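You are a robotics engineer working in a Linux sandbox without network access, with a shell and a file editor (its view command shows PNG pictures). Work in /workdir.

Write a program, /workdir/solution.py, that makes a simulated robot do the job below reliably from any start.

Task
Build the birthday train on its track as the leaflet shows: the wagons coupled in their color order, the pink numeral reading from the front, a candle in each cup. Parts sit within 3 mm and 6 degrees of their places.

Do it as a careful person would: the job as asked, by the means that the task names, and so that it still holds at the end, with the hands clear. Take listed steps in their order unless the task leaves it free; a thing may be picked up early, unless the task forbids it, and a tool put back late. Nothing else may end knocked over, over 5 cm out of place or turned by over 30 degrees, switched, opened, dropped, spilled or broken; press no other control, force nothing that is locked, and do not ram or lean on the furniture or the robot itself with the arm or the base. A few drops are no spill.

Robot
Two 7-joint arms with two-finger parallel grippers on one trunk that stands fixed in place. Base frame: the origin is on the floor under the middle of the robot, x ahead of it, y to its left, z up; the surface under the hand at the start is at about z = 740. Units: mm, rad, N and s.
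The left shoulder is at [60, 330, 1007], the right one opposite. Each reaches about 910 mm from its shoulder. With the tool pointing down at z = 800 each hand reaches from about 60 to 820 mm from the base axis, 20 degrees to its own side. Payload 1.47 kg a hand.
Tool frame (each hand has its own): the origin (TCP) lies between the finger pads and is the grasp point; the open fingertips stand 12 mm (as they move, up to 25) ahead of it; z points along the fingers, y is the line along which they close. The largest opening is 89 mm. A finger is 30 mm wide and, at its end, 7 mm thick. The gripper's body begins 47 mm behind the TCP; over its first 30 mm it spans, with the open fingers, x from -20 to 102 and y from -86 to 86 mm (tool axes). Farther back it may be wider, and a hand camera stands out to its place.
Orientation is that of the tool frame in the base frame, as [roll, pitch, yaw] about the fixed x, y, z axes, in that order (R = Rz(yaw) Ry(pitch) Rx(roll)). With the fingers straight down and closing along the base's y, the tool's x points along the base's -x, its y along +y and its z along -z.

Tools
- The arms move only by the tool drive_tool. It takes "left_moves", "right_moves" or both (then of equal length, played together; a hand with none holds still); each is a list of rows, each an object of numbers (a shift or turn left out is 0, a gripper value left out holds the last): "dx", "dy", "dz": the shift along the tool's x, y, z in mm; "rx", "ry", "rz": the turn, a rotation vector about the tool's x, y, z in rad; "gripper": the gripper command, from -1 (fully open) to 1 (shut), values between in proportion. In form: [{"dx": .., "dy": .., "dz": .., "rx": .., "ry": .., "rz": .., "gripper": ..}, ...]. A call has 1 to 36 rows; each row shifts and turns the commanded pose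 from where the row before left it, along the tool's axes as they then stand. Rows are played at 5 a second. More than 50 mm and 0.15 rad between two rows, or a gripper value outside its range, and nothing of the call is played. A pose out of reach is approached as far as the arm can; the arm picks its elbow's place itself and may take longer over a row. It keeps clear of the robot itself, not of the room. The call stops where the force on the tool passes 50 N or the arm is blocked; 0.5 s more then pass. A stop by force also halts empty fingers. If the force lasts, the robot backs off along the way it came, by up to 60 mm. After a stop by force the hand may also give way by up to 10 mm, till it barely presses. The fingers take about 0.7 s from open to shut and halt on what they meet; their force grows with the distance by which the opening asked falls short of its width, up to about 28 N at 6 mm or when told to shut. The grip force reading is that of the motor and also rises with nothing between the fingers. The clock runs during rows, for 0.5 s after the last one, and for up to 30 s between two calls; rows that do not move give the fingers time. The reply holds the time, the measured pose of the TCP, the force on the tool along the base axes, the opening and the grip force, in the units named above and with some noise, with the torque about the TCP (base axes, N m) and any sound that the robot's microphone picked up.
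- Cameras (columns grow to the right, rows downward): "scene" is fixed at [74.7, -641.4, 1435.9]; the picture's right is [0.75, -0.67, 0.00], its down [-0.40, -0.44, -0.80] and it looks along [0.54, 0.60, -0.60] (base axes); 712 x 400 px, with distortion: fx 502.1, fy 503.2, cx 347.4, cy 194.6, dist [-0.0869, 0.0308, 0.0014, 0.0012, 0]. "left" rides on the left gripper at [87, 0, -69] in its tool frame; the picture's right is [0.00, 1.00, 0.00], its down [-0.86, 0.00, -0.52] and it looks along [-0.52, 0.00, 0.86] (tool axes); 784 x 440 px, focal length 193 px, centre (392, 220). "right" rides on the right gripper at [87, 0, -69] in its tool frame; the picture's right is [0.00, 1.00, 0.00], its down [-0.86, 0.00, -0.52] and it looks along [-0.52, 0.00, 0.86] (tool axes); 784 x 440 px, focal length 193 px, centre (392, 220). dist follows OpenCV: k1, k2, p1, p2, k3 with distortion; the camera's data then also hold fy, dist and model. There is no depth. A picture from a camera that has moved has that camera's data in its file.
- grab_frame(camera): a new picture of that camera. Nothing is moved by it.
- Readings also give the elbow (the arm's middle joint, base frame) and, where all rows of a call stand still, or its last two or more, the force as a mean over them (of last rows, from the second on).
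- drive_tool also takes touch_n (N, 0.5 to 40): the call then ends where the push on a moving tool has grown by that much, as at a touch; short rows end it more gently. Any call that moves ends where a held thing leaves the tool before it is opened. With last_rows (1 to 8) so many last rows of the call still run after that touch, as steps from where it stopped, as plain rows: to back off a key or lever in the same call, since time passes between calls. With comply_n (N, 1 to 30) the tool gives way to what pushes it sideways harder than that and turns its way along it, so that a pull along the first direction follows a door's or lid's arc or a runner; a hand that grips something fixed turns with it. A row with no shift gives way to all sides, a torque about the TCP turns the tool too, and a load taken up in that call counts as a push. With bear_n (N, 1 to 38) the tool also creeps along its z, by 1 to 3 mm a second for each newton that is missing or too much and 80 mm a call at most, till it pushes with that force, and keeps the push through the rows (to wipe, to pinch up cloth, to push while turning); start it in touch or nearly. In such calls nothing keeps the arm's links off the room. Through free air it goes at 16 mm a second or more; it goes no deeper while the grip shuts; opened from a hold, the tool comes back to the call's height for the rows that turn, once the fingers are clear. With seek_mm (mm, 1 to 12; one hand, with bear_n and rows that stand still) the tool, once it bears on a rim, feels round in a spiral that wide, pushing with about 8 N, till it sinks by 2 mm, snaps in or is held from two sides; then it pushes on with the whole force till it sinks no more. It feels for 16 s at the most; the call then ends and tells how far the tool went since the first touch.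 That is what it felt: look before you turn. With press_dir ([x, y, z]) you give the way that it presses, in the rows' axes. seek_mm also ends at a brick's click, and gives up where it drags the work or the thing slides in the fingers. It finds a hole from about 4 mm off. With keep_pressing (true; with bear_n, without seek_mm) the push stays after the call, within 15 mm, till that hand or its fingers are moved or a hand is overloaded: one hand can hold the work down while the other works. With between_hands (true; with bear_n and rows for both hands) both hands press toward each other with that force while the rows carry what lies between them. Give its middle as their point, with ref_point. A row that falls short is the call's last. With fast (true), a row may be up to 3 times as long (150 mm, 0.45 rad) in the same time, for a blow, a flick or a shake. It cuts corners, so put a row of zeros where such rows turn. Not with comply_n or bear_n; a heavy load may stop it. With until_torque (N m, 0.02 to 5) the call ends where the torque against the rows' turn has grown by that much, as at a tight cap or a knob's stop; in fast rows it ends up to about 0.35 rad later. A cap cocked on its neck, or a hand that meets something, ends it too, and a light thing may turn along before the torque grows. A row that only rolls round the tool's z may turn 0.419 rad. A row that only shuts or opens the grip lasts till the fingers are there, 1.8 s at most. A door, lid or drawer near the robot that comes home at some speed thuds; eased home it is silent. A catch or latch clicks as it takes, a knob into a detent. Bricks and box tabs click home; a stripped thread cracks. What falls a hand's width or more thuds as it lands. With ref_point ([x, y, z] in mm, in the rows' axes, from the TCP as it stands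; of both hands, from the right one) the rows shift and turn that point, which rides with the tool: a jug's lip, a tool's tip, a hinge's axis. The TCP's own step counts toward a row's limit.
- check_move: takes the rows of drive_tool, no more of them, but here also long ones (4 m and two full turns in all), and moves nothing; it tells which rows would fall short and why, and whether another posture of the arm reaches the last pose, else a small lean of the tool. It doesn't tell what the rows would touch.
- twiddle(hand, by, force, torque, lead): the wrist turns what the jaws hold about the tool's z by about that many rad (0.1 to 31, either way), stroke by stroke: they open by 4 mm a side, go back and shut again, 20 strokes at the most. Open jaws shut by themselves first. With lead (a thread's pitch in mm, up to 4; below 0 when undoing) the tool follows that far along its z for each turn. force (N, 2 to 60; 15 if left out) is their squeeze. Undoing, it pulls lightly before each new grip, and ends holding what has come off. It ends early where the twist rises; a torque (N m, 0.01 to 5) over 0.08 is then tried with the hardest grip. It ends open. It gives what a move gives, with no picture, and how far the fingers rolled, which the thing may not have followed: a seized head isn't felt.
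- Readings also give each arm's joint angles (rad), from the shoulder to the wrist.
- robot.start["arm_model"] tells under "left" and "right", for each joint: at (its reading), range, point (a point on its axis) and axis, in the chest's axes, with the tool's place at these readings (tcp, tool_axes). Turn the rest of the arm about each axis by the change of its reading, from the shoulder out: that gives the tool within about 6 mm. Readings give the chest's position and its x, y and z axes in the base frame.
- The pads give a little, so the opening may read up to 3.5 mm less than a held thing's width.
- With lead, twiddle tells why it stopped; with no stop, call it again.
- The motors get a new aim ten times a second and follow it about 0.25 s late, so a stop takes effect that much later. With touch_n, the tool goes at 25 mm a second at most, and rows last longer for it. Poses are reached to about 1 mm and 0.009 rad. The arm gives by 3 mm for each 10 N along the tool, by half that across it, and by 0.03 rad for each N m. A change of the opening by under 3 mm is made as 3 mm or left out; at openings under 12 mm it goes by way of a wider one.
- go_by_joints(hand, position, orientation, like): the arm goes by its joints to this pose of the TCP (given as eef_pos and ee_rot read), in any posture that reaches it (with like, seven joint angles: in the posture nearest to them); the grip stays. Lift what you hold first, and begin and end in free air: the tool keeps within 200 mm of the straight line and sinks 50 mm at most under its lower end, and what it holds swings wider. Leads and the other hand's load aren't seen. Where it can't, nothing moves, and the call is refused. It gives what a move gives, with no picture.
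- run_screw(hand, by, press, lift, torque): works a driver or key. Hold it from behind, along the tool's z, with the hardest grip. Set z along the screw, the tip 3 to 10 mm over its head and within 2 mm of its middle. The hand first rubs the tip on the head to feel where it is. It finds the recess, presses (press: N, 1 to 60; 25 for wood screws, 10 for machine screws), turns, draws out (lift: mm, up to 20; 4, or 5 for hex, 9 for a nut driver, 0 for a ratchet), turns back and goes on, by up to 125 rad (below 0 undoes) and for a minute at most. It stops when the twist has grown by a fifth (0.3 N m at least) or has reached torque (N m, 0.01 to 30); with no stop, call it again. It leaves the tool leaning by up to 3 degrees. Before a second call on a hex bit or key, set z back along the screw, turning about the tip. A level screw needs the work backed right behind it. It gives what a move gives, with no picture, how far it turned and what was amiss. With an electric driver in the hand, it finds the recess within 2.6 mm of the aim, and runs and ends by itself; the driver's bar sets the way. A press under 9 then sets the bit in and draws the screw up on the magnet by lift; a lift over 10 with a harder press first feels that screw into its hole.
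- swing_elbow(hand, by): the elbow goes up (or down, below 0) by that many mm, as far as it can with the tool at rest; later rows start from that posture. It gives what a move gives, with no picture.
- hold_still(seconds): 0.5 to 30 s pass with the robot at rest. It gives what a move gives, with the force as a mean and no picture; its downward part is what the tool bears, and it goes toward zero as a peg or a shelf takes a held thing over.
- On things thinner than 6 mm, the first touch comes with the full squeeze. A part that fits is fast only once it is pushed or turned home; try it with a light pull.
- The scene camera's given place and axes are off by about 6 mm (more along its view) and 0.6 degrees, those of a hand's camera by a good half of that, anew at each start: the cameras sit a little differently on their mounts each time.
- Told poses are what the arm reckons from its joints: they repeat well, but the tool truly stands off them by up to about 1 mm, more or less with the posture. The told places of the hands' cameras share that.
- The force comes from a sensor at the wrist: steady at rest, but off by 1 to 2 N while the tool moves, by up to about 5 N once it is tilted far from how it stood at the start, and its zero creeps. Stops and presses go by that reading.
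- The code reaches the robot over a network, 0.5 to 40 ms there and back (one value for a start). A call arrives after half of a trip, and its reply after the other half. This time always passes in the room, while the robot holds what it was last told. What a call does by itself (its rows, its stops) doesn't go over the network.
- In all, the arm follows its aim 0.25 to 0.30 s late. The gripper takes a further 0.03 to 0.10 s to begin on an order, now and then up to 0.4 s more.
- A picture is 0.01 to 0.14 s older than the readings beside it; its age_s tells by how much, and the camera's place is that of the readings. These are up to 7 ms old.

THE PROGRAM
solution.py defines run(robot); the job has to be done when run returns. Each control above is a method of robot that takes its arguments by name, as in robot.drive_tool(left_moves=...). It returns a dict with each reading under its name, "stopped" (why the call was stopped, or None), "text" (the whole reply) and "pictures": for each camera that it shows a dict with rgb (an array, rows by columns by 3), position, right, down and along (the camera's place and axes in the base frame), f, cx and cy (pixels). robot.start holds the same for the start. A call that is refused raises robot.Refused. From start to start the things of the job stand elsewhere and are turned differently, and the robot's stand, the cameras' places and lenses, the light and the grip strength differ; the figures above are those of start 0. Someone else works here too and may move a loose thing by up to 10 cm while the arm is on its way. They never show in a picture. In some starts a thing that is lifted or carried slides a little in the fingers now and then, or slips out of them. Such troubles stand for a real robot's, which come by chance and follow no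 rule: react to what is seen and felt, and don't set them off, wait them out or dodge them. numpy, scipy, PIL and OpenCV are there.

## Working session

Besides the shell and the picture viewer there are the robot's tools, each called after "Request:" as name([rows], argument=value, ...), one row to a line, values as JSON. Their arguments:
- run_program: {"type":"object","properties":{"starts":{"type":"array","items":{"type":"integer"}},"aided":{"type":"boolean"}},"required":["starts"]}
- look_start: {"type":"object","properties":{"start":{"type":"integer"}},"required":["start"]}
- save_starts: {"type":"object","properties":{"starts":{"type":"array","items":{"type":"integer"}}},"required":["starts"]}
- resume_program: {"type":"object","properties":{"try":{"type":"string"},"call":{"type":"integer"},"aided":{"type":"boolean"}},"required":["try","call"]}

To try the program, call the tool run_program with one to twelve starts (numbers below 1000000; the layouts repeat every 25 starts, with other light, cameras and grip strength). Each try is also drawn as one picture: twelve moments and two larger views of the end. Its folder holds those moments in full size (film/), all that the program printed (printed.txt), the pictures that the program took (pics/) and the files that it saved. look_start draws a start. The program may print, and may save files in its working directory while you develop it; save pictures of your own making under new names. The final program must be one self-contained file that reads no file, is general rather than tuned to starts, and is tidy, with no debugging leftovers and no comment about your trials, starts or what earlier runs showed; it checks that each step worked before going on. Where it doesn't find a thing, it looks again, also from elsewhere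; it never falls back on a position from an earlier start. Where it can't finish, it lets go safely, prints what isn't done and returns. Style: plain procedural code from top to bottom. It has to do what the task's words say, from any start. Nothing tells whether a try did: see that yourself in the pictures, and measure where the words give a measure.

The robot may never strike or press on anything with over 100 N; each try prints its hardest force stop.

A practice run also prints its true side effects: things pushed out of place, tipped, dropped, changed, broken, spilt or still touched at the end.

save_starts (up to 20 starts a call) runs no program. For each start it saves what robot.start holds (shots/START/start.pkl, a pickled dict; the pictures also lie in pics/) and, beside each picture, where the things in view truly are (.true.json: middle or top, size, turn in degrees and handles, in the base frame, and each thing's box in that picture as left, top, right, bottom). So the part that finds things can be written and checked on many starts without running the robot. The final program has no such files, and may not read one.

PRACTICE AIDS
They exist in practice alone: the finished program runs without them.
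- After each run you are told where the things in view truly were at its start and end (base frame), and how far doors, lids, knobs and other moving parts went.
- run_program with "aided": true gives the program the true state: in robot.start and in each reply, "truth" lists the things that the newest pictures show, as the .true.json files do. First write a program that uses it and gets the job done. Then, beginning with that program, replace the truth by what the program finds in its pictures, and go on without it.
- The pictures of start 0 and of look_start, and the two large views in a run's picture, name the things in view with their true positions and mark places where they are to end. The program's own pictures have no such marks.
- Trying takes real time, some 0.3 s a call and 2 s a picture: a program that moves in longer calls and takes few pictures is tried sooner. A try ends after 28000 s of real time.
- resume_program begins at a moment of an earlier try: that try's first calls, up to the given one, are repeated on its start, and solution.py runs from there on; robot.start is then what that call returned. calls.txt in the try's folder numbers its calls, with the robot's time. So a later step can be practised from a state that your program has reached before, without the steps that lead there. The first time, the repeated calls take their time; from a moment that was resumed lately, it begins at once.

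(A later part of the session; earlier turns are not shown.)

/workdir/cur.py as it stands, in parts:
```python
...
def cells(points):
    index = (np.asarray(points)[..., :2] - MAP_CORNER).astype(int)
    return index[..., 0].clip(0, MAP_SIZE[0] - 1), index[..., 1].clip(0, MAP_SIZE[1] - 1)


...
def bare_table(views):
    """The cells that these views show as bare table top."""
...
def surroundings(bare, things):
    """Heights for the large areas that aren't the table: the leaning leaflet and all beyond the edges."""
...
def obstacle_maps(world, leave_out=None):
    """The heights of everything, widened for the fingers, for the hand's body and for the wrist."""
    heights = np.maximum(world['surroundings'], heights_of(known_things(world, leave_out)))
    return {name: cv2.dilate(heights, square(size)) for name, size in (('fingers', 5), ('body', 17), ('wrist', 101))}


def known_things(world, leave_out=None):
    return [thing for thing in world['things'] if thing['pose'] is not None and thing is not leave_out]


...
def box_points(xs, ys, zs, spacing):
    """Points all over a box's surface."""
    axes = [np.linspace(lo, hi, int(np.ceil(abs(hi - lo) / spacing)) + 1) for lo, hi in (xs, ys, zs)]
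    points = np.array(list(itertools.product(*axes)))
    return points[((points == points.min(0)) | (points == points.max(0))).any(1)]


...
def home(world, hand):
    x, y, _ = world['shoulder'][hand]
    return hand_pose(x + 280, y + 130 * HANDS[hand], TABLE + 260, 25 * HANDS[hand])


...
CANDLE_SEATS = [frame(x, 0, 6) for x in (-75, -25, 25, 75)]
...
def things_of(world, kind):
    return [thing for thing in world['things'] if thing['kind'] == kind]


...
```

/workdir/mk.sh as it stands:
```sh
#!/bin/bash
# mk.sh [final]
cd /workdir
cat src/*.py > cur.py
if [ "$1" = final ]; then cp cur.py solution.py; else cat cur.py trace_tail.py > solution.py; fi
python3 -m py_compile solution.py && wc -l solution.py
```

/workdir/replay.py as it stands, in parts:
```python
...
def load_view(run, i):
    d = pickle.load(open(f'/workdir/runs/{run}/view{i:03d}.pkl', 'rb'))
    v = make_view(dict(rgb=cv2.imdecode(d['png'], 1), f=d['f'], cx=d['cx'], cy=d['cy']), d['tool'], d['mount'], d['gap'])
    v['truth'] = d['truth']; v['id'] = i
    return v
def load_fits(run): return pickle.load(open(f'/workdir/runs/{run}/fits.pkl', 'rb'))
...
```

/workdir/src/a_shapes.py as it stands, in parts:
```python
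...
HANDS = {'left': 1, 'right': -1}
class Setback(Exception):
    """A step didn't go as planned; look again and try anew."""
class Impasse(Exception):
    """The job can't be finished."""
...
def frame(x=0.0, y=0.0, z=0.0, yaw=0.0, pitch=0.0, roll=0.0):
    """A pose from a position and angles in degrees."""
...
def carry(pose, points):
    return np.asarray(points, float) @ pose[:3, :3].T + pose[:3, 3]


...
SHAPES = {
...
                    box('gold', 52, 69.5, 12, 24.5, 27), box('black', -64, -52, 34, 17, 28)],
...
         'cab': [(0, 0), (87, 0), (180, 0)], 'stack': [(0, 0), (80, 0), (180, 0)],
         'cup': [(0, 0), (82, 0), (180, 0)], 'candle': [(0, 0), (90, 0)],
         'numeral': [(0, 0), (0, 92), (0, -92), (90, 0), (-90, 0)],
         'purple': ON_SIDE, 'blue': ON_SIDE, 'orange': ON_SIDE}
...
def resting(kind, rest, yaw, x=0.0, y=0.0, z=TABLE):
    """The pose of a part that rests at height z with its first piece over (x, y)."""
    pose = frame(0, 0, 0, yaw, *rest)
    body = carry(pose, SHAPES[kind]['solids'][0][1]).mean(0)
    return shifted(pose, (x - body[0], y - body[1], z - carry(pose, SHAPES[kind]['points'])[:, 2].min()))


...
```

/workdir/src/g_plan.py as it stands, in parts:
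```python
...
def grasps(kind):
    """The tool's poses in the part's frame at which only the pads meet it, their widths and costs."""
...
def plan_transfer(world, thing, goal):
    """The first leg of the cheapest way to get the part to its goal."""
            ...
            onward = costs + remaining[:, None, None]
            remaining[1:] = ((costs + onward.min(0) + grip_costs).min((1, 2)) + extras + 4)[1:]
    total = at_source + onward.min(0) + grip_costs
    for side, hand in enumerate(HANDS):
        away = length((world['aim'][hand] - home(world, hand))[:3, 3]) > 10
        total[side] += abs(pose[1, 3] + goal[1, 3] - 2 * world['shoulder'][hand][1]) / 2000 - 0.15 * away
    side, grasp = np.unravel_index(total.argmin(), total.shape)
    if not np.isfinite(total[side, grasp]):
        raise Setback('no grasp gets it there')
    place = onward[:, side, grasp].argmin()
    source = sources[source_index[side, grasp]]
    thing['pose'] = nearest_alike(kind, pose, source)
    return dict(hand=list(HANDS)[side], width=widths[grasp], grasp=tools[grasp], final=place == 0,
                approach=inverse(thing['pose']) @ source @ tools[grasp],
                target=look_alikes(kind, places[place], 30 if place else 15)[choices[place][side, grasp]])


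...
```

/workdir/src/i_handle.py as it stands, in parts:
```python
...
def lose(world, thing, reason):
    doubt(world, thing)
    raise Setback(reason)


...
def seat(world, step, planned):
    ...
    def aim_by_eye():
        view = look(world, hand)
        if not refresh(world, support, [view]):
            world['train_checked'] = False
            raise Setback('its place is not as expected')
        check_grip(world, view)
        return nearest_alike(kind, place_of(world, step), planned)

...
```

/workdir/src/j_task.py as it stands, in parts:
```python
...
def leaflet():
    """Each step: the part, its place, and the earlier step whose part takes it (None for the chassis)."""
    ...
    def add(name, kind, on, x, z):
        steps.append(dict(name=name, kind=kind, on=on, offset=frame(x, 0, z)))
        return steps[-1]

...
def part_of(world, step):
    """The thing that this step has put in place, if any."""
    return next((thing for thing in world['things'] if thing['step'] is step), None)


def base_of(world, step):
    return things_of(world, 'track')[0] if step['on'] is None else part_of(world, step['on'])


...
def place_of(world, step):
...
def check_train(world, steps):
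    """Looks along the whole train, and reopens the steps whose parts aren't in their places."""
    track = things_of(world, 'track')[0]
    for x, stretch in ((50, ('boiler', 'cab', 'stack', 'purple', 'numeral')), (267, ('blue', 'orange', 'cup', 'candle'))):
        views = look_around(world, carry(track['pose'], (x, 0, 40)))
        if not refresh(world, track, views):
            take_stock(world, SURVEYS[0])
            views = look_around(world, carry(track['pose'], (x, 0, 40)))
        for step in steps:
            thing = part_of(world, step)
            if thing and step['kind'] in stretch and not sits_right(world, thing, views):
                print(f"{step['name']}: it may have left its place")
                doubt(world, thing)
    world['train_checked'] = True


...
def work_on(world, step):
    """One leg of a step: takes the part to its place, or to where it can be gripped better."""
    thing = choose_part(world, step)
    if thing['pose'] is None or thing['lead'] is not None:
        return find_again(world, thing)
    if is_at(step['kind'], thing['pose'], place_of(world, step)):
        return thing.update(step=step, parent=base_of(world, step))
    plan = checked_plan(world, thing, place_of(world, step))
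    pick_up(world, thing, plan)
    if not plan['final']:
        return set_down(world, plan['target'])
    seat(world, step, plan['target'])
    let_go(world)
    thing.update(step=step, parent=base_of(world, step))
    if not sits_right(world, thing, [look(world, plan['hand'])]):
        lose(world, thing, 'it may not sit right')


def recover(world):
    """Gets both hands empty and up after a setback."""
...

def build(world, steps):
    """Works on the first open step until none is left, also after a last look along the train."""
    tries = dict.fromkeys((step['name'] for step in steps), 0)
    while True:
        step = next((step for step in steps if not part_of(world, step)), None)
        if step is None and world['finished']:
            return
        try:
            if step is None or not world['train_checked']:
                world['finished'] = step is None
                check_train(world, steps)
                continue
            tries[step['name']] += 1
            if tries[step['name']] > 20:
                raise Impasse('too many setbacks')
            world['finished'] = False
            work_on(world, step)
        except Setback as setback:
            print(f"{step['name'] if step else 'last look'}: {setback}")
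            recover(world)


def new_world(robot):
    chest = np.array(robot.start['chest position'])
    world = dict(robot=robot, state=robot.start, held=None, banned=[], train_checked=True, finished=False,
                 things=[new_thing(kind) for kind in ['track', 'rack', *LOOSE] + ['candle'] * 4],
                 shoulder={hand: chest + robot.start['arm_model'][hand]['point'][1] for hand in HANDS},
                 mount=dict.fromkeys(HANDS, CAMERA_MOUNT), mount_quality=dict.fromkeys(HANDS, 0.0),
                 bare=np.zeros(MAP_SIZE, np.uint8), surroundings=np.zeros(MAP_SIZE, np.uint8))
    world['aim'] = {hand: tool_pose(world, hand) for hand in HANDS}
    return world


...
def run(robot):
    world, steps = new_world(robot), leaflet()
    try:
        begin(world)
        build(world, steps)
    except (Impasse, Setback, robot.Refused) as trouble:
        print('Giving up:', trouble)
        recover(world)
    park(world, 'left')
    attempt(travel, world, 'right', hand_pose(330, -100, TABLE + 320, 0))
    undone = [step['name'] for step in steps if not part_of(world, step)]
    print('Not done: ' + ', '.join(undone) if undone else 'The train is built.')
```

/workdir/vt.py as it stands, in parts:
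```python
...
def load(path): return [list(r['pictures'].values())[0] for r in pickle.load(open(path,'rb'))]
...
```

```bash
cd /workdir && python3 - <<'EOF'
def sub(p, pairs):
    s=open(p).read()
    for a,b in pairs:
        assert a in s, (p,a)
        s=s.replace(a,b)
    open(p,'w').write(s)
s=open('src/j_task.py').read()
a=s.index('def build'); b=s.index('def new_world')
s=s[:a]+'''def open_steps(world, steps):
    return [step for step in steps if not part_of(world, step)]


def build(world, steps):
    """Works on the first open step until none is left."""
    while open_steps(world, steps):
        step = open_steps(world, steps)[0]
        step['tries'] += 1
        if step['tries'] > 20:
            raise Impasse(f"too many setbacks with the {step['name']}")
        try:
            if world['train_in_doubt']:
                check_train(world, steps)
            else:
                work_on(world, step)
        except Setback as setback:
            print(f"{step['name']}: {setback}")
            recover(world)


'''+s[b:]
open('src/j_task.py','w').write(s)
sub('src/j_task.py',[("world['train_checked'] = True","world['train_in_doubt'] = False"),("train_checked=True, finished=False","train_in_doubt=False"),
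("offset=frame(x, 0, z))","offset=frame(x, 0, z), tries=0)"),
("""        build(world, steps)
    except""","""        build(world, steps)
        for _ in range(2):
            check_train(world, steps)
            if not open_steps(world, steps):
                break
            build(world, steps)
    except"""),
("[step['name'] for step in steps if not part_of(world, step)]\n    print","[step['name'] for step in open_steps(world, steps)]\n    print"),
("""    thing.update(step=step, parent=base_of(world, step))
    if not sits""","""    thing.update(step=step, parent=base_of(world, step))
    world['banned'] = []
    if not sits""")])
sub('src/i_handle.py',[("world['train_checked'] = False","world['train_in_doubt'] = True")])
sub('src/g_plan.py',[("        raise Setback('no grasp gets it there')","        lose(world, thing, 'no grasp gets it there')")])
EOF
./mk.sh; cat > t_rest.py <<'EOF'
import sys
from replay import *
import types
def fake_world(run):
    st=pickle.load(open('shots/0/start.pkl','rb')); robot=types.SimpleNamespace(start=st)
    world=new_world(robot); F=load_fits(run)
    views=[load_view(run,i) for i in range(8)]
    for f in F[:10]:
        for thing,(s,p) in zip(things_of(world,f['kind']),f['result']): thing['pose']=p
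    rack=world['things'][1]
    for c,s in zip(things_of(world,'candle'),CANDLE_SEATS): c.update(pose=rack['pose']@s,parent=rack)
    world['bare']=bare_table(views); world['surroundings']=surroundings(world['bare'],known_things(world))
    for h in HANDS: world['aim'][h]=home(world,h)
    return world
def advance(world,steps,upto):
    for step in steps:
        if step['kind']==upto: return step
        t=[t for t in things_of(world,step['kind']) if t['step'] is None][0]
        t.update(pose=place_of(world,step),step=step,parent=base_of(world,step))
if __name__=='__main__':
  rng=np.random.default_rng(1)
  for kind in sys.argv[1:]:
    world=fake_world('015_start0'); steps=leaflet(); step=advance(world,steps,kind); thing=things_of(world,kind)[0]; thing['parent']=None
    print(kind,len(grasps(kind)[0]))
    for rest in RESTS[kind]:
        out=[]; t0=time.time()
        for n in range(8):
            thing['pose']=None; maps=obstacle_maps(world)
            while True:
                p=resting(kind,rest,rng.uniform(0,360),rng.uniform(300,800),rng.uniform(-520,520))
                pts=carry(p,box_points(*zip(SHAPES[kind]['points'].min(0),SHAPES[kind]['points'].max(0)),5))
                if maps['fingers'][cells(pts)].max()==0: break
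            thing['pose']=p; legs=[]
            try:
                for _ in range(6):
                    plan=plan_transfer(world,thing,place_of(world,step)); T=thing['pose']@plan['approach']; G=plan['target']@plan['grasp']
                    legs.append('%s%.0f:%.0f>%.0f'%(plan['hand'][0],plan['width'],np.degrees(np.arccos(-T[2,2])),np.degrees(np.arccos(min(1,-G[2,2])))))
                    if plan['final']: break
                    thing['pose']=plan['target']
                out.append(','.join(legs))
            except Setback: out.append('FAIL(%.0f %.0f)'%tuple(p[:2,3])+','.join(legs))
        print('  ',rest,' | '.join(out),'[%.0fs]'%(time.time()-t0),flush=True)
EOF
export OMP_NUM_THREADS=1; timeout 560 python3 t_rest.py boiler cab stack blue > view/s1.txt 2>&1 & timeout 560 python3 t_rest.py numeral cup candle > view/s2.txt 2>&1; wait; cat view/s1.txt view/s2.txt
```

```text
1646 solution.py
boiler 1024
   (0, 0) r32:20>20 | l32:0>0 | l32:0>0 | l32:0>0 | l32:0>0 | l32:0>0 | l32:0>0 | l32:0>0 [0s]
   (0, 86) l56:31>35 | l56:31>35 | l56:4>4,l56:31>35 | l56:31>35,l32:0>0 | l56:31>35 | l56:21>45,l32:0>0 | l56:31>35 | l56:31>35 [3s]
   (0, -86) l56:31>35,l32:0>0 | r56:31>35 | r56:21>45 | r56:21>45 | r56:21>45 | r56:11>55 | l56:21>45,l32:0>0 | r56:21>45 [2s]
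   (90, 0) r32:35>55,l32:0>0 | l32:55>35 | l32:55>35 | l32:55>35 | l32:35>55 | l32:0>0,l32:45>45 | l32:45>45 | r32:0>0,l32:55>35 [3s]
cab 1378
   (0, 0) r40:20>20 | r40:20>20 | l40:10>10 | l40:0>0 | r40:20>20 | l40:0>0 | l40:10>10 | r40:20>20 [0s]
   (87, 0) r40:32>55 | l40:32>55 | l40:32>55 | l40:3>3,r40:42>45 | l40:7>7,l40:32>55 | l40:32>55 | r35:3>3,l40:42>45 | r40:3>3,l40:42>45 [8s]
   (180, 0) r35:55>38,l40:42>45 | l35:35>58,l40:32>55 | r35:55>38,l40:42>45 | l35:55>38,l40:42>45 | r35:55>38,r40:42>45 | r35:35>58,l40:32>55 | r35:35>58,r40:32>55 | l35:55>38,r40:32>55 [16s]
stack 1024
   (0, 0) l25:0>0 | r25:35>35 | r25:35>35 | l25:0>0 | l25:0>0 | r25:20>20 | l25:0>0 | l25:0>0 [1s]
/workdir/t_rest.py:37: RuntimeWarning: invalid value encountered in arccos
  legs.append('%s%.0f:%.0f>%.0f'%(plan['hand'][0],plan['width'],np.degrees(np.arccos(-T[2,2])),np.degrees(np.arccos(min(1,-G[2,2])))))
   (80, 0) l25:nan>0,l25:35>45 | r25:35>45 | r25:35>45 | r25:35>45 | l25:28>55 | l25:35>45 | l25:35>45 | r25:35>45 [4s]
   (180, 0) FAIL(422 -6) | FAIL(558 -204) | FAIL(326 341) | FAIL(762 171) | FAIL(361 484) | FAIL(706 499) | FAIL(425 -416) | FAIL(620 -121) [26s]
blue 608
   (0, 0) r40:0>0 | l80:10>10 | l40:0>0 | l40:0>0 | l40:0>0 | r40:0>0 | r40:0>0 | r40:0>0 [0s]
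   (0, 90) l80:55>35 | r80:10>10,l80:55>35 | l80:10>10,l80:55>35 | l80:10>10,l80:55>35 | l80:55>35 | r80:45>45,r40:0>0 | l80:55>35 | r80:10>10,l80:55>35 [12s]
   (0, -90) r80:10>10,r80:35>55 | l80:35>55 | r80:35>55 | FAIL(459 -429) | r80:10>10,r80:35>55 | l80:10>10,l80:35>55 | r80:10>10,r80:35>55 | l80:10>10,l80:35>55 [14s]
   (0, 180) l80:55>35,r80:35>55 | r80:55>35,l80:55>35 | l80:55>35,r80:35>55 | r80:55>35,r80:35>55 | l80:55>35,l80:35>55 | l80:55>35,l80:55>35 | r80:55>35,r80:35>55 | r80:55>35,r80:35>55 [17s]
numeral 1236
   (0, 0) r12:10>10 | l12:0>0 | l12:0>0 | l12:0>0 | l12:0>0 | l12:0>0 | l12:0>0 | l12:0>0 [0s]
   (0, 92) l40:57>35 | l40:37>55,l12:0>0 | l40:57>35 | l40:57>35 | l40:2>2,l40:57>35 | r40:37>55,l12:0>0 | l40:37>55,l12:0>0 | r40:37>55,l12:0>0 [14s]
   (0, -92) r40:37>55,l12:0>0 | l40:37>55,l12:0>0 | l40:8>8,r40:57>35 | r40:2>2,r40:57>35 | l40:37>55,l12:0>0 | r40:57>35 | r40:57>35 | r40:37>55,l12:0>0 [16s]
   (90, 0) r12:0>0,l12:35>55 | r12:45>45,l12:0>0 | l12:35>55 | r12:35>55,l12:0>0 | l12:10>10,l12:35>55 | l12:35>55 | r12:45>45,l12:0>0 | l12:45>45,l12:0>0 [12s]
   (-90, 0) l12:35>55 | l12:0>0,l12:55>35 | l12:35>55 | r12:35>55 | r12:35>55 | r12:35>55 | l12:55>35 | l12:10>10,r12:35>55 [3s]
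cup 1024
   (0, 0) r22:0>0 | l22:0>0 | l22:0>0 | l22:0>0 | l22:10>10 | r22:0>0 | r22:10>10 | r22:0>0 [1s]
   (82, 0) FAIL(296 -196) | FAIL(416 363) | FAIL(715 145) | FAIL(401 54) | FAIL(708 99) | FAIL(656 118) | FAIL(768 35) | FAIL(378 178) [28s]
   (180, 0) FAIL(379 470) | FAIL(555 -370) | FAIL(438 -381) | FAIL(387 -321) | FAIL(526 476) | FAIL(698 178) | FAIL(480 -423) | FAIL(430 -245) [27s]
candle 1536
   (0, 0) l12:0>0 | r12:20>20 | r12:0>0 | r12:10>10 | r12:0>0 | r12:0>0 | r12:0>0 | r12:0>0 [2s]
   (90, 0) r12:0>0,r12:35>55 | r12:35>55 | l12:35>55 | r12:0>0,r12:35>55 | l12:35>55 | r12:20>20,r12:35>55 | FAIL(498 358) | l12:35>55 [20s]
```

```bash
cd /workdir && ls && wc -l src/* && cat mk.sh && cat src/a_shapes.py
```

```text
__pycache__
cals.pkl
close.pkl
cur.py
dev.py
f1.py
fit1.py
fit2.py
fit3.py
fit4.py
fit5.py
fit6.py
geo.py
grip_cam.pkl
grip_eef.pkl
lib0.py
lib1.py
mk.sh
pics
replay.py
runs
shots
solution.py
src
start0
stats.py
t_plan.py
t_rest.py
t_search.py
t_survey.py
tapstat.py
trace_tail.py
tune.py
view
vt.py
  241 src/a_shapes.py
   75 src/b_camera.py
  159 src/c_fit.py
  143 src/d_search.py
  114 src/e_room.py
  164 src/f_motion.py
  142 src/g_plan.py
  165 src/h_find.py
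  170 src/i_handle.py
  178 src/j_task.py
 1551 total
#!/bin/bash
# mk.sh [final]
cd /workdir
cat src/*.py > cur.py
if [ "$1" = final ]; then cp cur.py solution.py; else cat cur.py trace_tail.py > solution.py; fi
python3 -m py_compile solution.py && wc -l solution.py
"""Builds the birthday train on its track, step by step as the leaflet shows.

Every part has a shape model. The hand cameras find the parts by colour and
outline, a planner picks a hand and a grasp (setting a part down in between
where one grasp won't do), and each part is lowered by touch and looked at again.
Lengths are in mm, poses are 4 x 4 matrices in the base frame.
"""
import functools
import itertools

import cv2
import numpy as np
from scipy.ndimage import gaussian_filter1d
from scipy.spatial.transform import Rotation

TABLE = 740.0
HANDS = {'left': 1, 'right': -1}


class Setback(Exception):
    """A step didn't go as planned; look again and try anew."""


class Impasse(Exception):
    """The job can't be finished."""


def attempt(action, *arguments):
    """Whether the action went through without a setback."""
    try:
        action(*arguments)
    except Setback:
        return False
    return True


# ---------------------------------------------------------------- poses

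def frame(x=0.0, y=0.0, z=0.0, yaw=0.0, pitch=0.0, roll=0.0):
    """A pose from a position and angles in degrees."""
    a, b, c = np.radians([yaw, pitch, roll])
    ca, sa, cb, sb, cc, sc = np.cos(a), np.sin(a), np.cos(b), np.sin(b), np.cos(c), np.sin(c)
    return np.array([[ca * cb, ca * sb * sc - sa * cc, ca * sb * cc + sa * sc, x],
                     [sa * cb, sa * sb * sc + ca * cc, sa * sb * cc - ca * sc, y],
                     [-sb, cb * sc, cb * cc, z],
                     [0, 0, 0, 1]])


def carry(pose, points):
    return np.asarray(points, float) @ pose[:3, :3].T + pose[:3, 3]


def inverse(pose):
    return np.linalg.inv(pose)


def shifted(pose, shift):
    return frame(*shift) @ pose


def turned(pose, rotation_vector, pivot):
    turn = np.eye(4)
    turn[:3, :3] = Rotation.from_rotvec(rotation_vector).as_matrix()
    turn[:3, 3] = pivot - turn[:3, :3] @ pivot
    return turn @ pose


def turn_between(a, b):
    """The rotation vector, in base axes, that turns pose a into pose b."""
    return Rotation.from_matrix(b[:3, :3] @ a[:3, :3].T).as_rotvec()


def length(vectors):
    return np.linalg.norm(vectors, axis=-1)


def unit(vectors):
    return vectors / np.maximum(length(vectors), 1e-9)[..., None]


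# ---------------------------------------------------------------- shapes
# A shape is a list of convex pieces. A piece is a colour and two rings of points.
# A part's origin is the middle of its foot, and its x points to the train's rear.

def rectangle(x0, x1, width, z, y=0.0):
    return np.array([[x0, y - width / 2, z], [x1, y - width / 2, z],
                     [x1, y + width / 2, z], [x0, y + width / 2, z]], float)


def circle(x, diameter, z, corners=24):
    angles = np.arange(corners) * 2 * np.pi / corners
    radius = diameter / 2 * (1 + 3.3 / corners ** 2)
    return np.stack([x + radius * np.cos(angles), radius * np.sin(angles), np.full(corners, z)], 1)


def box(colour, x0, x1, width, z0, z1, y=0.0):
    return colour, rectangle(x0, x1, width, z0, y), rectangle(x0, x1, width, z1, y)


def cone(colour, x, d0, d1, z0, z1):
    return colour, circle(x, d0, z0), circle(x, d1, z1)


def barrel(colour, x0, x1, diameter, z):
    return (colour, *(circle(0, diameter, x)[:, [2, 0, 1]] + [0, 0, z] for x in (x0, x1)))


def wheels(xs, z):
    return [('black', *(circle(0, 24, side * y, 16)[:, [1, 2, 0]] + [x, 0, z] for y in (20.5, 26.5)))
            for x in xs for side in (-1, 1)]


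def prism(colour, outline, axis, lo, hi):
    return (colour, *(np.insert(np.array(outline, float), axis, end, axis=1) for end in (lo, hi)))


def face_plane(corners, inside):
    middle = corners.mean(0)
    normal = unit(np.cross(corners - middle, np.roll(corners, -1, 0) - middle).sum(0))
    normal *= np.sign(normal @ (middle - inside))
    return np.append(normal, normal @ middle)


def shape(pieces, rounded=(), rims=()):
    """Faces and edges of the pieces. Rounded pieces get no edges; rims are the mouths of holes."""
    planes, edges, up = [], [], np.array([0.0, 0.0, 1.0])
    for index, (colour, low, high) in enumerate([*pieces, *rounded]):
        inside, count = np.vstack([low, high]).mean(0), len(low)
        ends = [face_plane(low, inside), face_plane(high, inside)]
        sides = [face_plane(np.array([low[i - 1], low[i], high[i], high[i - 1]]), inside) for i in range(count)]
        planes.append(np.array(ends + sides))
        for i in range(count if index < len(pieces) else 0):
            for a, b, face, other in ((low[i - 1], low[i], ends[0], sides[i]),
                                      (high[i - 1], high[i], ends[1], sides[i]),
                                      (low[i - 1], high[i - 1], sides[i - 1], sides[i])):
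                edges.append((a, b, face[:3], other[:3], face[:3] @ other[:3] < 0.8, index, colour))
    for rim in (rim + 0.15 * up for rim in rims):
        edges += [(rim[i - 1], rim[i], up, up, True, -1, pieces[0][0]) for i in range(len(rim))]
    model = dict(zip(('a', 'b', 'face', 'other', 'sharp', 'piece', 'colour'), map(np.array, zip(*edges))))
    model['solids'] = [(colour, np.vstack([low, high])) for colour, low, high in [*pieces, *rounded]]
    model['planes'] = np.vstack(planes)
    model['first'] = np.cumsum([0] + [len(p) for p in planes[:-1]])
    model['points'] = np.vstack([points for _, points in model['solids']])
    model['middle'] = (model['points'].min(0) + model['points'].max(0)) / 2
    model['radius'] = length(model['points'] - model['middle']).max()
    return model


def wagon(colour, holes):
    return shape([box(colour, -40, 40, 40, 11.2, 30), cone('gold', -51, 17.5, 17.5, 18, 21.6),
                  cone('gold', 51, 6, 6, 14.6, 27.2), *wheels((-24, 24), 12)],
                 [box('gold', 40, 57.5, 12, 12, 14.6)], [*holes, circle(-51, 8, 21.6)])


CUP_HOLES = [circle(-22, 19, 30), circle(22, 19, 30)]
SHAPES = {
    'track': shape([box('red', -52, 52, 40, 22, 42), box('wood', -66, 394, 36.4, 0, 16),
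                    box('wood', -66, 394, 11, 0, 16, 34.5), box('wood', -66, 394, 11, 0, 16, -34.5),
                    cone('gold', 63, 6, 6, 27, 39.5), *wheels((-35, -9, 33.5), 23.5)],
                   [box('wood', -66, 394, 58, 0, 12), box('red', 26.5, 37.5, 11, 42, 56),
                    box('gold', 52, 69.5, 12, 24.5, 27), box('black', -64, -52, 34, 17, 28)],
                   [rectangle(-45.6, 5.4, 23.1, 42)]),
    'rack': shape([box('wood', -100, 100, 40, 0, 23)]),
    'boiler': shape([barrel('teal', -28, 28, 32, 25), box('teal', -25.6, 23.6, 22.3, 0, 17),
                     cone('teal', -16, 17, 17, 35, 43), cone('teal', -16, 7, 7, 43, 53)],
                    [cone('gold', 11, 11.5, 9, 39, 50), barrel('gold', -33, -28, 9, 25)]),
    'cab': shape([box('yellow', -17.7, 17.7, 35.4, 0, 42.4), box('red', -20, 20, 40, 43, 46)]),
    'stack': shape([cone('black', 0, 15.5, 15.5, 0, 12), cone('black', 0, 15.5, 25, 12, 22),
                    cone('black', 0, 25, 25, 22, 31.3)]),
    'purple': wagon('purple', [rectangle(-20.5, 20.5, 17, 30)]),
    'blue': wagon('blue', CUP_HOLES),
    'orange': wagon('orange', CUP_HOLES),
    'numeral': shape([box('pink', -20, 20, 15.4, 0, 11.8), box('pink', 3, 12.8, 11.7, 11.8, 64),
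                      box('pink', -20, 20, 11.7, 23, 32),
                      prism('pink', [(-20, 32), (-10.5, 32), (3, 50.5), (3, 64)], 1, -5.85, 5.85)]),
    'cup': shape([cone('gold', 0, 22, 22, 11, 20), cone('gold', 0, 16.2, 16.2, 0, 11)], rims=[circle(0, 14.7, 20)]),
    'candle': shape([cone('white', 0, 12, 12, 0, 64)], [cone('white', 0, 12, 3, 64, 71)]),
}


# The ways a part can come to rest on the table, as (pitch, roll); the first is upright.
ON_SIDE = [(0, 0), (0, 90), (0, -90), (0, 180)]
RESTS = {'track': [(0, 0)], 'rack': [(0, 0)], 'boiler': [(0, 0), (0, 86), (0, -86), (90, 0)],
         'cab': [(0, 0), (87, 0), (180, 0)], 'stack': [(0, 0), (80, 0), (180, 0)],
         'cup': [(0, 0), (82, 0), (180, 0)], 'candle': [(0, 0), (90, 0)],
         'numeral': [(0, 0), (0, 92), (0, -92), (90, 0), (-90, 0)],
         'purple': ON_SIDE, 'blue': ON_SIDE, 'orange': ON_SIDE}
ROUND = ('stack', 'cup', 'candle')
WAGONS = ('purple', 'blue', 'orange')


def resting(kind, rest, yaw, x=0.0, y=0.0, z=TABLE):
    """The pose of a part that rests at height z with its first piece over (x, y)."""
    pose = frame(0, 0, 0, yaw, *rest)
    body = carry(pose, SHAPES[kind]['solids'][0][1]).mean(0)
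    return shifted(pose, (x - body[0], y - body[1], z - carry(pose, SHAPES[kind]['points'])[:, 2].min()))


def distinct_yaws(kind, rest, step):
    if rest[0] % 180 == 0 and kind in (*ROUND, 'cab'):
        return [0] if kind in ROUND else range(0, 90, step)
    return range(0, 180 if kind == 'rack' else 360, step)


def look_alikes(kind, pose, step=15):
    """The poses that leave the part looking the same."""
    if kind in ROUND and abs(pose[2, 2]) < 0.97:
        pose = pose @ frame(yaw=np.degrees(np.arctan2(pose[2, 1], pose[2, 0])))
    return [pose @ frame(yaw=yaw) for yaw in range(0, 360, step if kind in ROUND else 90 if kind == 'cab' else 360)]


def nearest_alike(kind, pose, other):
    return max(look_alikes(kind, pose, 2), key=lambda alike: (alike[:3, :3] * other[:3, :3]).sum())


def middle_of(kind, pose):
    return carry(pose, SHAPES[kind]['middle'])


def apart(kind, pose, other):
    """The distance in mm and the angle in degrees between two poses of a part."""
    return (length(middle_of(kind, pose) - middle_of(kind, other)),
            np.degrees(length(turn_between(nearest_alike(kind, pose, other), other))))


def fingertip(gap):
    """How far the fingertips stand ahead of the TCP at this opening."""
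    return np.sqrt(55 ** 2 - ((gap - 18) / 2) ** 2) - 30.3


@functools.lru_cache(maxsize=None)
def gripper_shape(gap):
    tip, pad = fingertip(gap), gap / 2
    pieces = [prism('white', [(-49, -90), (-49, -54), (-38, -46.5), (38, -46.5), (49, -54), (49, -90)], 0, -24, 24)]
    for side in (-1, 1):
        link = np.array([(pad + 2, tip - 46), (pad + 7, tip - 36), (pad + 17, tip - 38), (pad + 42, tip - 62),
                         (pad + 42, tip - 74), (8, -75)]) * [side, 1]
        pieces += [box('black', -15.5, 15.5, 7.4, tip - 42, tip, side * (pad + 3.7)),
                   box('black', -8, 8, 14, tip - 52, tip - 11, side * (pad + 7)),
                   prism('black', link, 0, -14, 14)]
    return shape(pieces)
```

```bash
cd /workdir && cat src/g_plan.py && cat t_rest.py
```

```text
# ---------------------------------------------------------------- choosing hand and grasp

# Where the pads take a part: the part's axis along which they close, the width there,
# the point between the pads, how far the fingertips reach past it, and a cost.
GRIPS = {'boiler': [('y', 32, (0, 0, 25), 8, 0), ('x', 56, (0, 0, 25), -6.5, 2)],
         'cab': [('y', 40, (0, 0, 44.5), 10.5, 0), ('y', 35.4, (0, 0, 16), 8, 1.5), ('z', 46, (0, 0, 23), 4, 3)],
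         'stack': [('y', 25, (0, 0, 27), 8, 0), ('z', 31.3, (0, 0, 15.6), 4, 3)],
         'cup': [('y', 22, (0, 0, 15.5), 4.3, 0), ('z', 20, (0, 0, 10), 4, 3)],
         'candle': [('y', 12, (0, 0, 52), 10, 0), ('y', 12, (0, 0, 20), 4, 2), ('z', 71, (0, 0, 35.5), 4, 3.5)],
         'numeral': [('y', 12, (3, 0, 40), 10, 0), ('x', 40, (0, 0, 27.5), 8, 0.5), ('z', 64, (8, 0, 32), 4, 3)],
         **dict.fromkeys(WAGONS, [('y', 40, (0, 0, 26), 4.5, 0),
                                  *(('x', 80, (0, y, z), 5, 2) for y in (-14, 14) for z in (17, 24))])}
CLOSING = {'x': frame(yaw=90), 'y': frame(), 'z': frame(roll=90)}
# That point's offset from the pad's middle line, a limit to the fingertips' reach past it, and a cost.
PAD_PLACES = [(0, 99, 0), (7, 99, 0.5), (-7, 99, 0.5), (0, 3, 0.8), (7, 3, 1.0), (-7, 3, 1.0),
              (12.5, 3, 1.6), (-12.5, 3, 1.6)]
PITCHES = [quarter + angle for quarter in range(0, 360, 90) for angle in (0, 10, 20, 35, 45, 55, 70, 80)]
HOVER = 45.0
SLACK = 9.0


@functools.lru_cache(maxsize=None)
def grasps(kind):
    """The tool's poses in the part's frame at which only the pads meet it, their widths and costs."""
    model, found = SHAPES[kind], []
    for (axis, width, point, depth, cost), pitch, flip, (side, limit, extra) in itertools.product(
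            GRIPS[kind], PITCHES, (0, 180), PAD_PLACES):
        tool = (frame(*point) @ CLOSING[axis] @ frame(pitch=pitch) @ frame(yaw=flip, roll=180)
                @ frame(side, 0, min(depth, limit) - fingertip(width)))
        points = carry(tool, np.vstack(hand_points(width, width + SLACK)))
        points = points[length(points - model['middle']) < model['radius'] + 1]
        outside = points @ model['planes'][:, :3].T - model['planes'][:, 3]
        if (np.maximum.reduceat(outside, model['first'], axis=1) > 0.7).all():
            found.append((tool, width, cost + extra))
    return tuple(map(np.array, zip(*found)))


def tool_costs(world, maps, hand, tools, widths):
    """How awkward each tool pose is for this hand; infinite where it is out of reach or meets something."""
    costs = np.full(len(tools), np.inf)
    tilt = np.degrees(np.arccos((-tools[:, 2, 2]).clip(-1, 1)))
    index = np.nonzero((tilt < 62) & (abs(tools[:, 2, 1]) < 0.55) & (tools[:, 1, 3] * HANDS[hand] > -330))[0]
    stretch, twist, bend, _ = posture(world['shoulder'][hand], frame(z=HOVER) @ tools[index])
    costs[index] = np.where((stretch < 640) & (stretch > 220) & (abs(twist) < 2.8) & (bend > 0.3),
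                            (tilt[index] / 35) ** 2 + 6 * tools[index, 2, 1] ** 2 + np.maximum(stretch - 610, 0) / 40
                            + 2 * np.maximum(abs(twist) - 2.2, 0) + 3 * np.maximum(0.6 - bend, 0), np.inf)
    for banned_hand, banned in world['banned']:
        if banned_hand == hand:
            costs[(length((tools - banned)[:, :3, 3]) < 30) & ((tools * banned)[:, :3, :3].sum((1, 2)) > 2.95)] = np.inf
    for width in set(widths):
        index = np.nonzero(np.isfinite(costs) & (widths == width))[0]
        room = clearance(world, maps, hand, tools[index], width, width + SLACK)
        costs[index] += np.where(room > 1.2, 0.15 * np.maximum(3 - room, 0), np.inf)
    return costs


def grasp_costs(world, maps, kind, poses):
    """For each hand and grasp: the least cost over these poses of the part, and which pose gives it."""
    tools, widths, _ = grasps(kind)
    everywhere = (np.array(poses)[:, None] @ tools).reshape(-1, 4, 4)
    costs = np.array([tool_costs(world, maps, hand, everywhere, np.tile(widths, len(poses))) for hand in HANDS])
    costs = costs.reshape(2, len(poses), -1)
    return costs.min(1), costs.argmin(1)


def free_spots(world, maps, kind, near):
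    """A few open places on the table, close to the points given."""
    bare = (maps['fingers'] == 0) & (cv2.morphologyEx(world['bare'], cv2.MORPH_CLOSE, square(91)) > 0)
    room = cv2.distanceTransform(bare.astype(np.uint8), cv2.DIST_L2, 3)
    spots = np.array(list(itertools.product(range(300, 700, 20), range(-480, 481, 20))), float)
    spare = room[cells(spots)] - SHAPES[kind]['radius']
    costs = sum(length(spots - point[:2]) for point in near) / 500 - np.minimum(spare, 110) / 80
    chosen = []
    for index in np.argsort(costs):
        if spare[index] > 25 and len(chosen) < 6 and all(length(spots[index] - spot) > 110 for spot, _ in chosen):
            chosen.append((spots[index], costs[index] - costs.min()))
    return chosen


def stopovers(world, maps, kind, pose, goal):
    """Poses in which the part may be set down on its way, with their costs."""
    rests = RESTS[kind][:1] if pose[2, 2] > 0.8 else RESTS[kind]
    return [(resting(kind, rest, yaw, *spot), cost + (rest != (0, 0)))
            for spot, cost in free_spots(world, maps, kind, (pose[:3, 3], goal[:3, 3]))
            for rest in rests for yaw in distinct_yaws(kind, rest, 30)]


def plan_transfer(world, thing, goal):
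    """The first leg of the cheapest way to get the part to its goal."""
    kind, pose = thing['kind'], thing['pose']
    maps = obstacle_maps(world, thing)
    tools, widths, grip_costs = grasps(kind)
    sources = look_alikes(kind, pose)
    if kind == 'boiler':
        pivot = frame(*GRIPS[kind][0][2])
        sources += [pose @ pivot @ frame(roll=roll) @ inverse(pivot) for roll in (-20, -13, -7, 7, 13, 20)]
    at_source, source_index = grasp_costs(world, maps, kind, sources)
    places = [goal]
    costs, choices = ([found] for found in grasp_costs(world, maps, kind, look_alikes(kind, goal)))
    onward = np.array(costs)
    if (at_source + costs[0] + grip_costs).min() > 6:
        extras = [0]
        for place, extra in stopovers(world, maps, kind, pose, goal):
            for column, entry in zip((places, extras, costs, choices),
                                     (place, extra, *grasp_costs(world, maps, kind, look_alikes(kind, place, 30)))):
                column.append(entry)
        costs, remaining = np.array(costs), np.append(0, np.full(len(places) - 1, np.inf))
        for _ in range(4):
            onward = costs + remaining[:, None, None]
            remaining[1:] = ((costs + onward.min(0) + grip_costs).min((1, 2)) + extras + 4)[1:]
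    total = at_source + onward.min(0) + grip_costs
    for side, hand in enumerate(HANDS):
        away = length((world['aim'][hand] - home(world, hand))[:3, 3]) > 10
        total[side] += abs(pose[1, 3] + goal[1, 3] - 2 * world['shoulder'][hand][1]) / 2000 - 0.15 * away
    side, grasp = np.unravel_index(total.argmin(), total.shape)
    if not np.isfinite(total[side, grasp]):
        lose(world, thing, 'no grasp gets it there')
    place = onward[:, side, grasp].argmin()
    source = sources[source_index[side, grasp]]
    thing['pose'] = nearest_alike(kind, pose, source)
    return dict(hand=list(HANDS)[side], width=widths[grasp], grasp=tools[grasp], final=place == 0,
                approach=inverse(thing['pose']) @ source @ tools[grasp],
                target=look_alikes(kind, places[place], 30 if place else 15)[choices[place][side, grasp]])


def checked_plan(world, thing, goal):
    """A plan whose whole way the robot confirms."""
    for trial in range(12):
        plan = plan_transfer(world, thing, goal)
        hand = plan['hand']
        use_hand(world, hand)
        take, give = thing['pose'] @ plan['approach'], plan['target'] @ plan['grasp']
        there = [raised(take, HOVER + 10), take, raised(take, HOVER)]
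        if in_reach(world, hand, [*there, raised(give, HOVER + 10), give]):
            return plan
        if length((world['aim'][hand] - home(world, hand))[:3, 3]) > 10 and trial == 0:
            park(world, hand)
        else:
            world['banned'].append((hand, give if in_reach(world, hand, there) else take))
    raise Setback('no way there is in reach')
import sys
from replay import *
import types
def fake_world(run):
    st=pickle.load(open('shots/0/start.pkl','rb')); robot=types.SimpleNamespace(start=st)
    world=new_world(robot); F=load_fits(run)
    views=[load_view(run,i) for i in range(8)]
    for f in F[:10]:
        for thing,(s,p) in zip(things_of(world,f['kind']),f['result']): thing['pose']=p
    rack=world['things'][1]
    for c,s in zip(things_of(world,'candle'),CANDLE_SEATS): c.update(pose=rack['pose']@s,parent=rack)
    world['bare']=bare_table(views); world['surroundings']=surroundings(world['bare'],known_things(world))
    for h in HANDS: world['aim'][h]=home(world,h)
    return world
def advance(world,steps,upto):
    for step in steps:
        if step['kind']==upto: return step
        t=[t for t in things_of(world,step['kind']) if t['step'] is None][0]
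        t.update(pose=place_of(world,step),step=step,parent=base_of(world,step))
if __name__=='__main__':
  rng=np.random.default_rng(1)
  for kind in sys.argv[1:]:
    world=fake_world('015_start0'); steps=leaflet(); step=advance(world,steps,kind); thing=things_of(world,kind)[0]; thing['parent']=None
    print(kind,len(grasps(kind)[0]))
    for rest in RESTS[kind]:
        out=[]; t0=time.time()
        for n in range(8):
            thing['pose']=None; maps=obstacle_maps(world)
            while True:
                p=resting(kind,rest,rng.uniform(0,360),rng.uniform(300,800),rng.uniform(-520,520))
                pts=carry(p,box_points(*zip(SHAPES[kind]['points'].min(0),SHAPES[kind]['points'].max(0)),5))
                if maps['fingers'][cells(pts)].max()==0: break
            thing['pose']=p; legs=[]
            try:
                for _ in range(6):
                    plan=plan_transfer(world,thing,place_of(world,step)); T=thing['pose']@plan['approach']; G=plan['target']@plan['grasp']
                    legs.append('%s%.0f:%.0f>%.0f'%(plan['hand'][0],plan['width'],np.degrees(np.arccos(-T[2,2])),np.degrees(np.arccos(min(1,-G[2,2])))))
                    if plan['final']: break
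                    thing['pose']=plan['target']
                out.append(','.join(legs))
            except Setback: out.append('FAIL(%.0f %.0f)'%tuple(p[:2,3])+','.join(legs))
        print('  ',rest,' | '.join(out),'[%.0fs]'%(time.time()-t0),flush=True)
```

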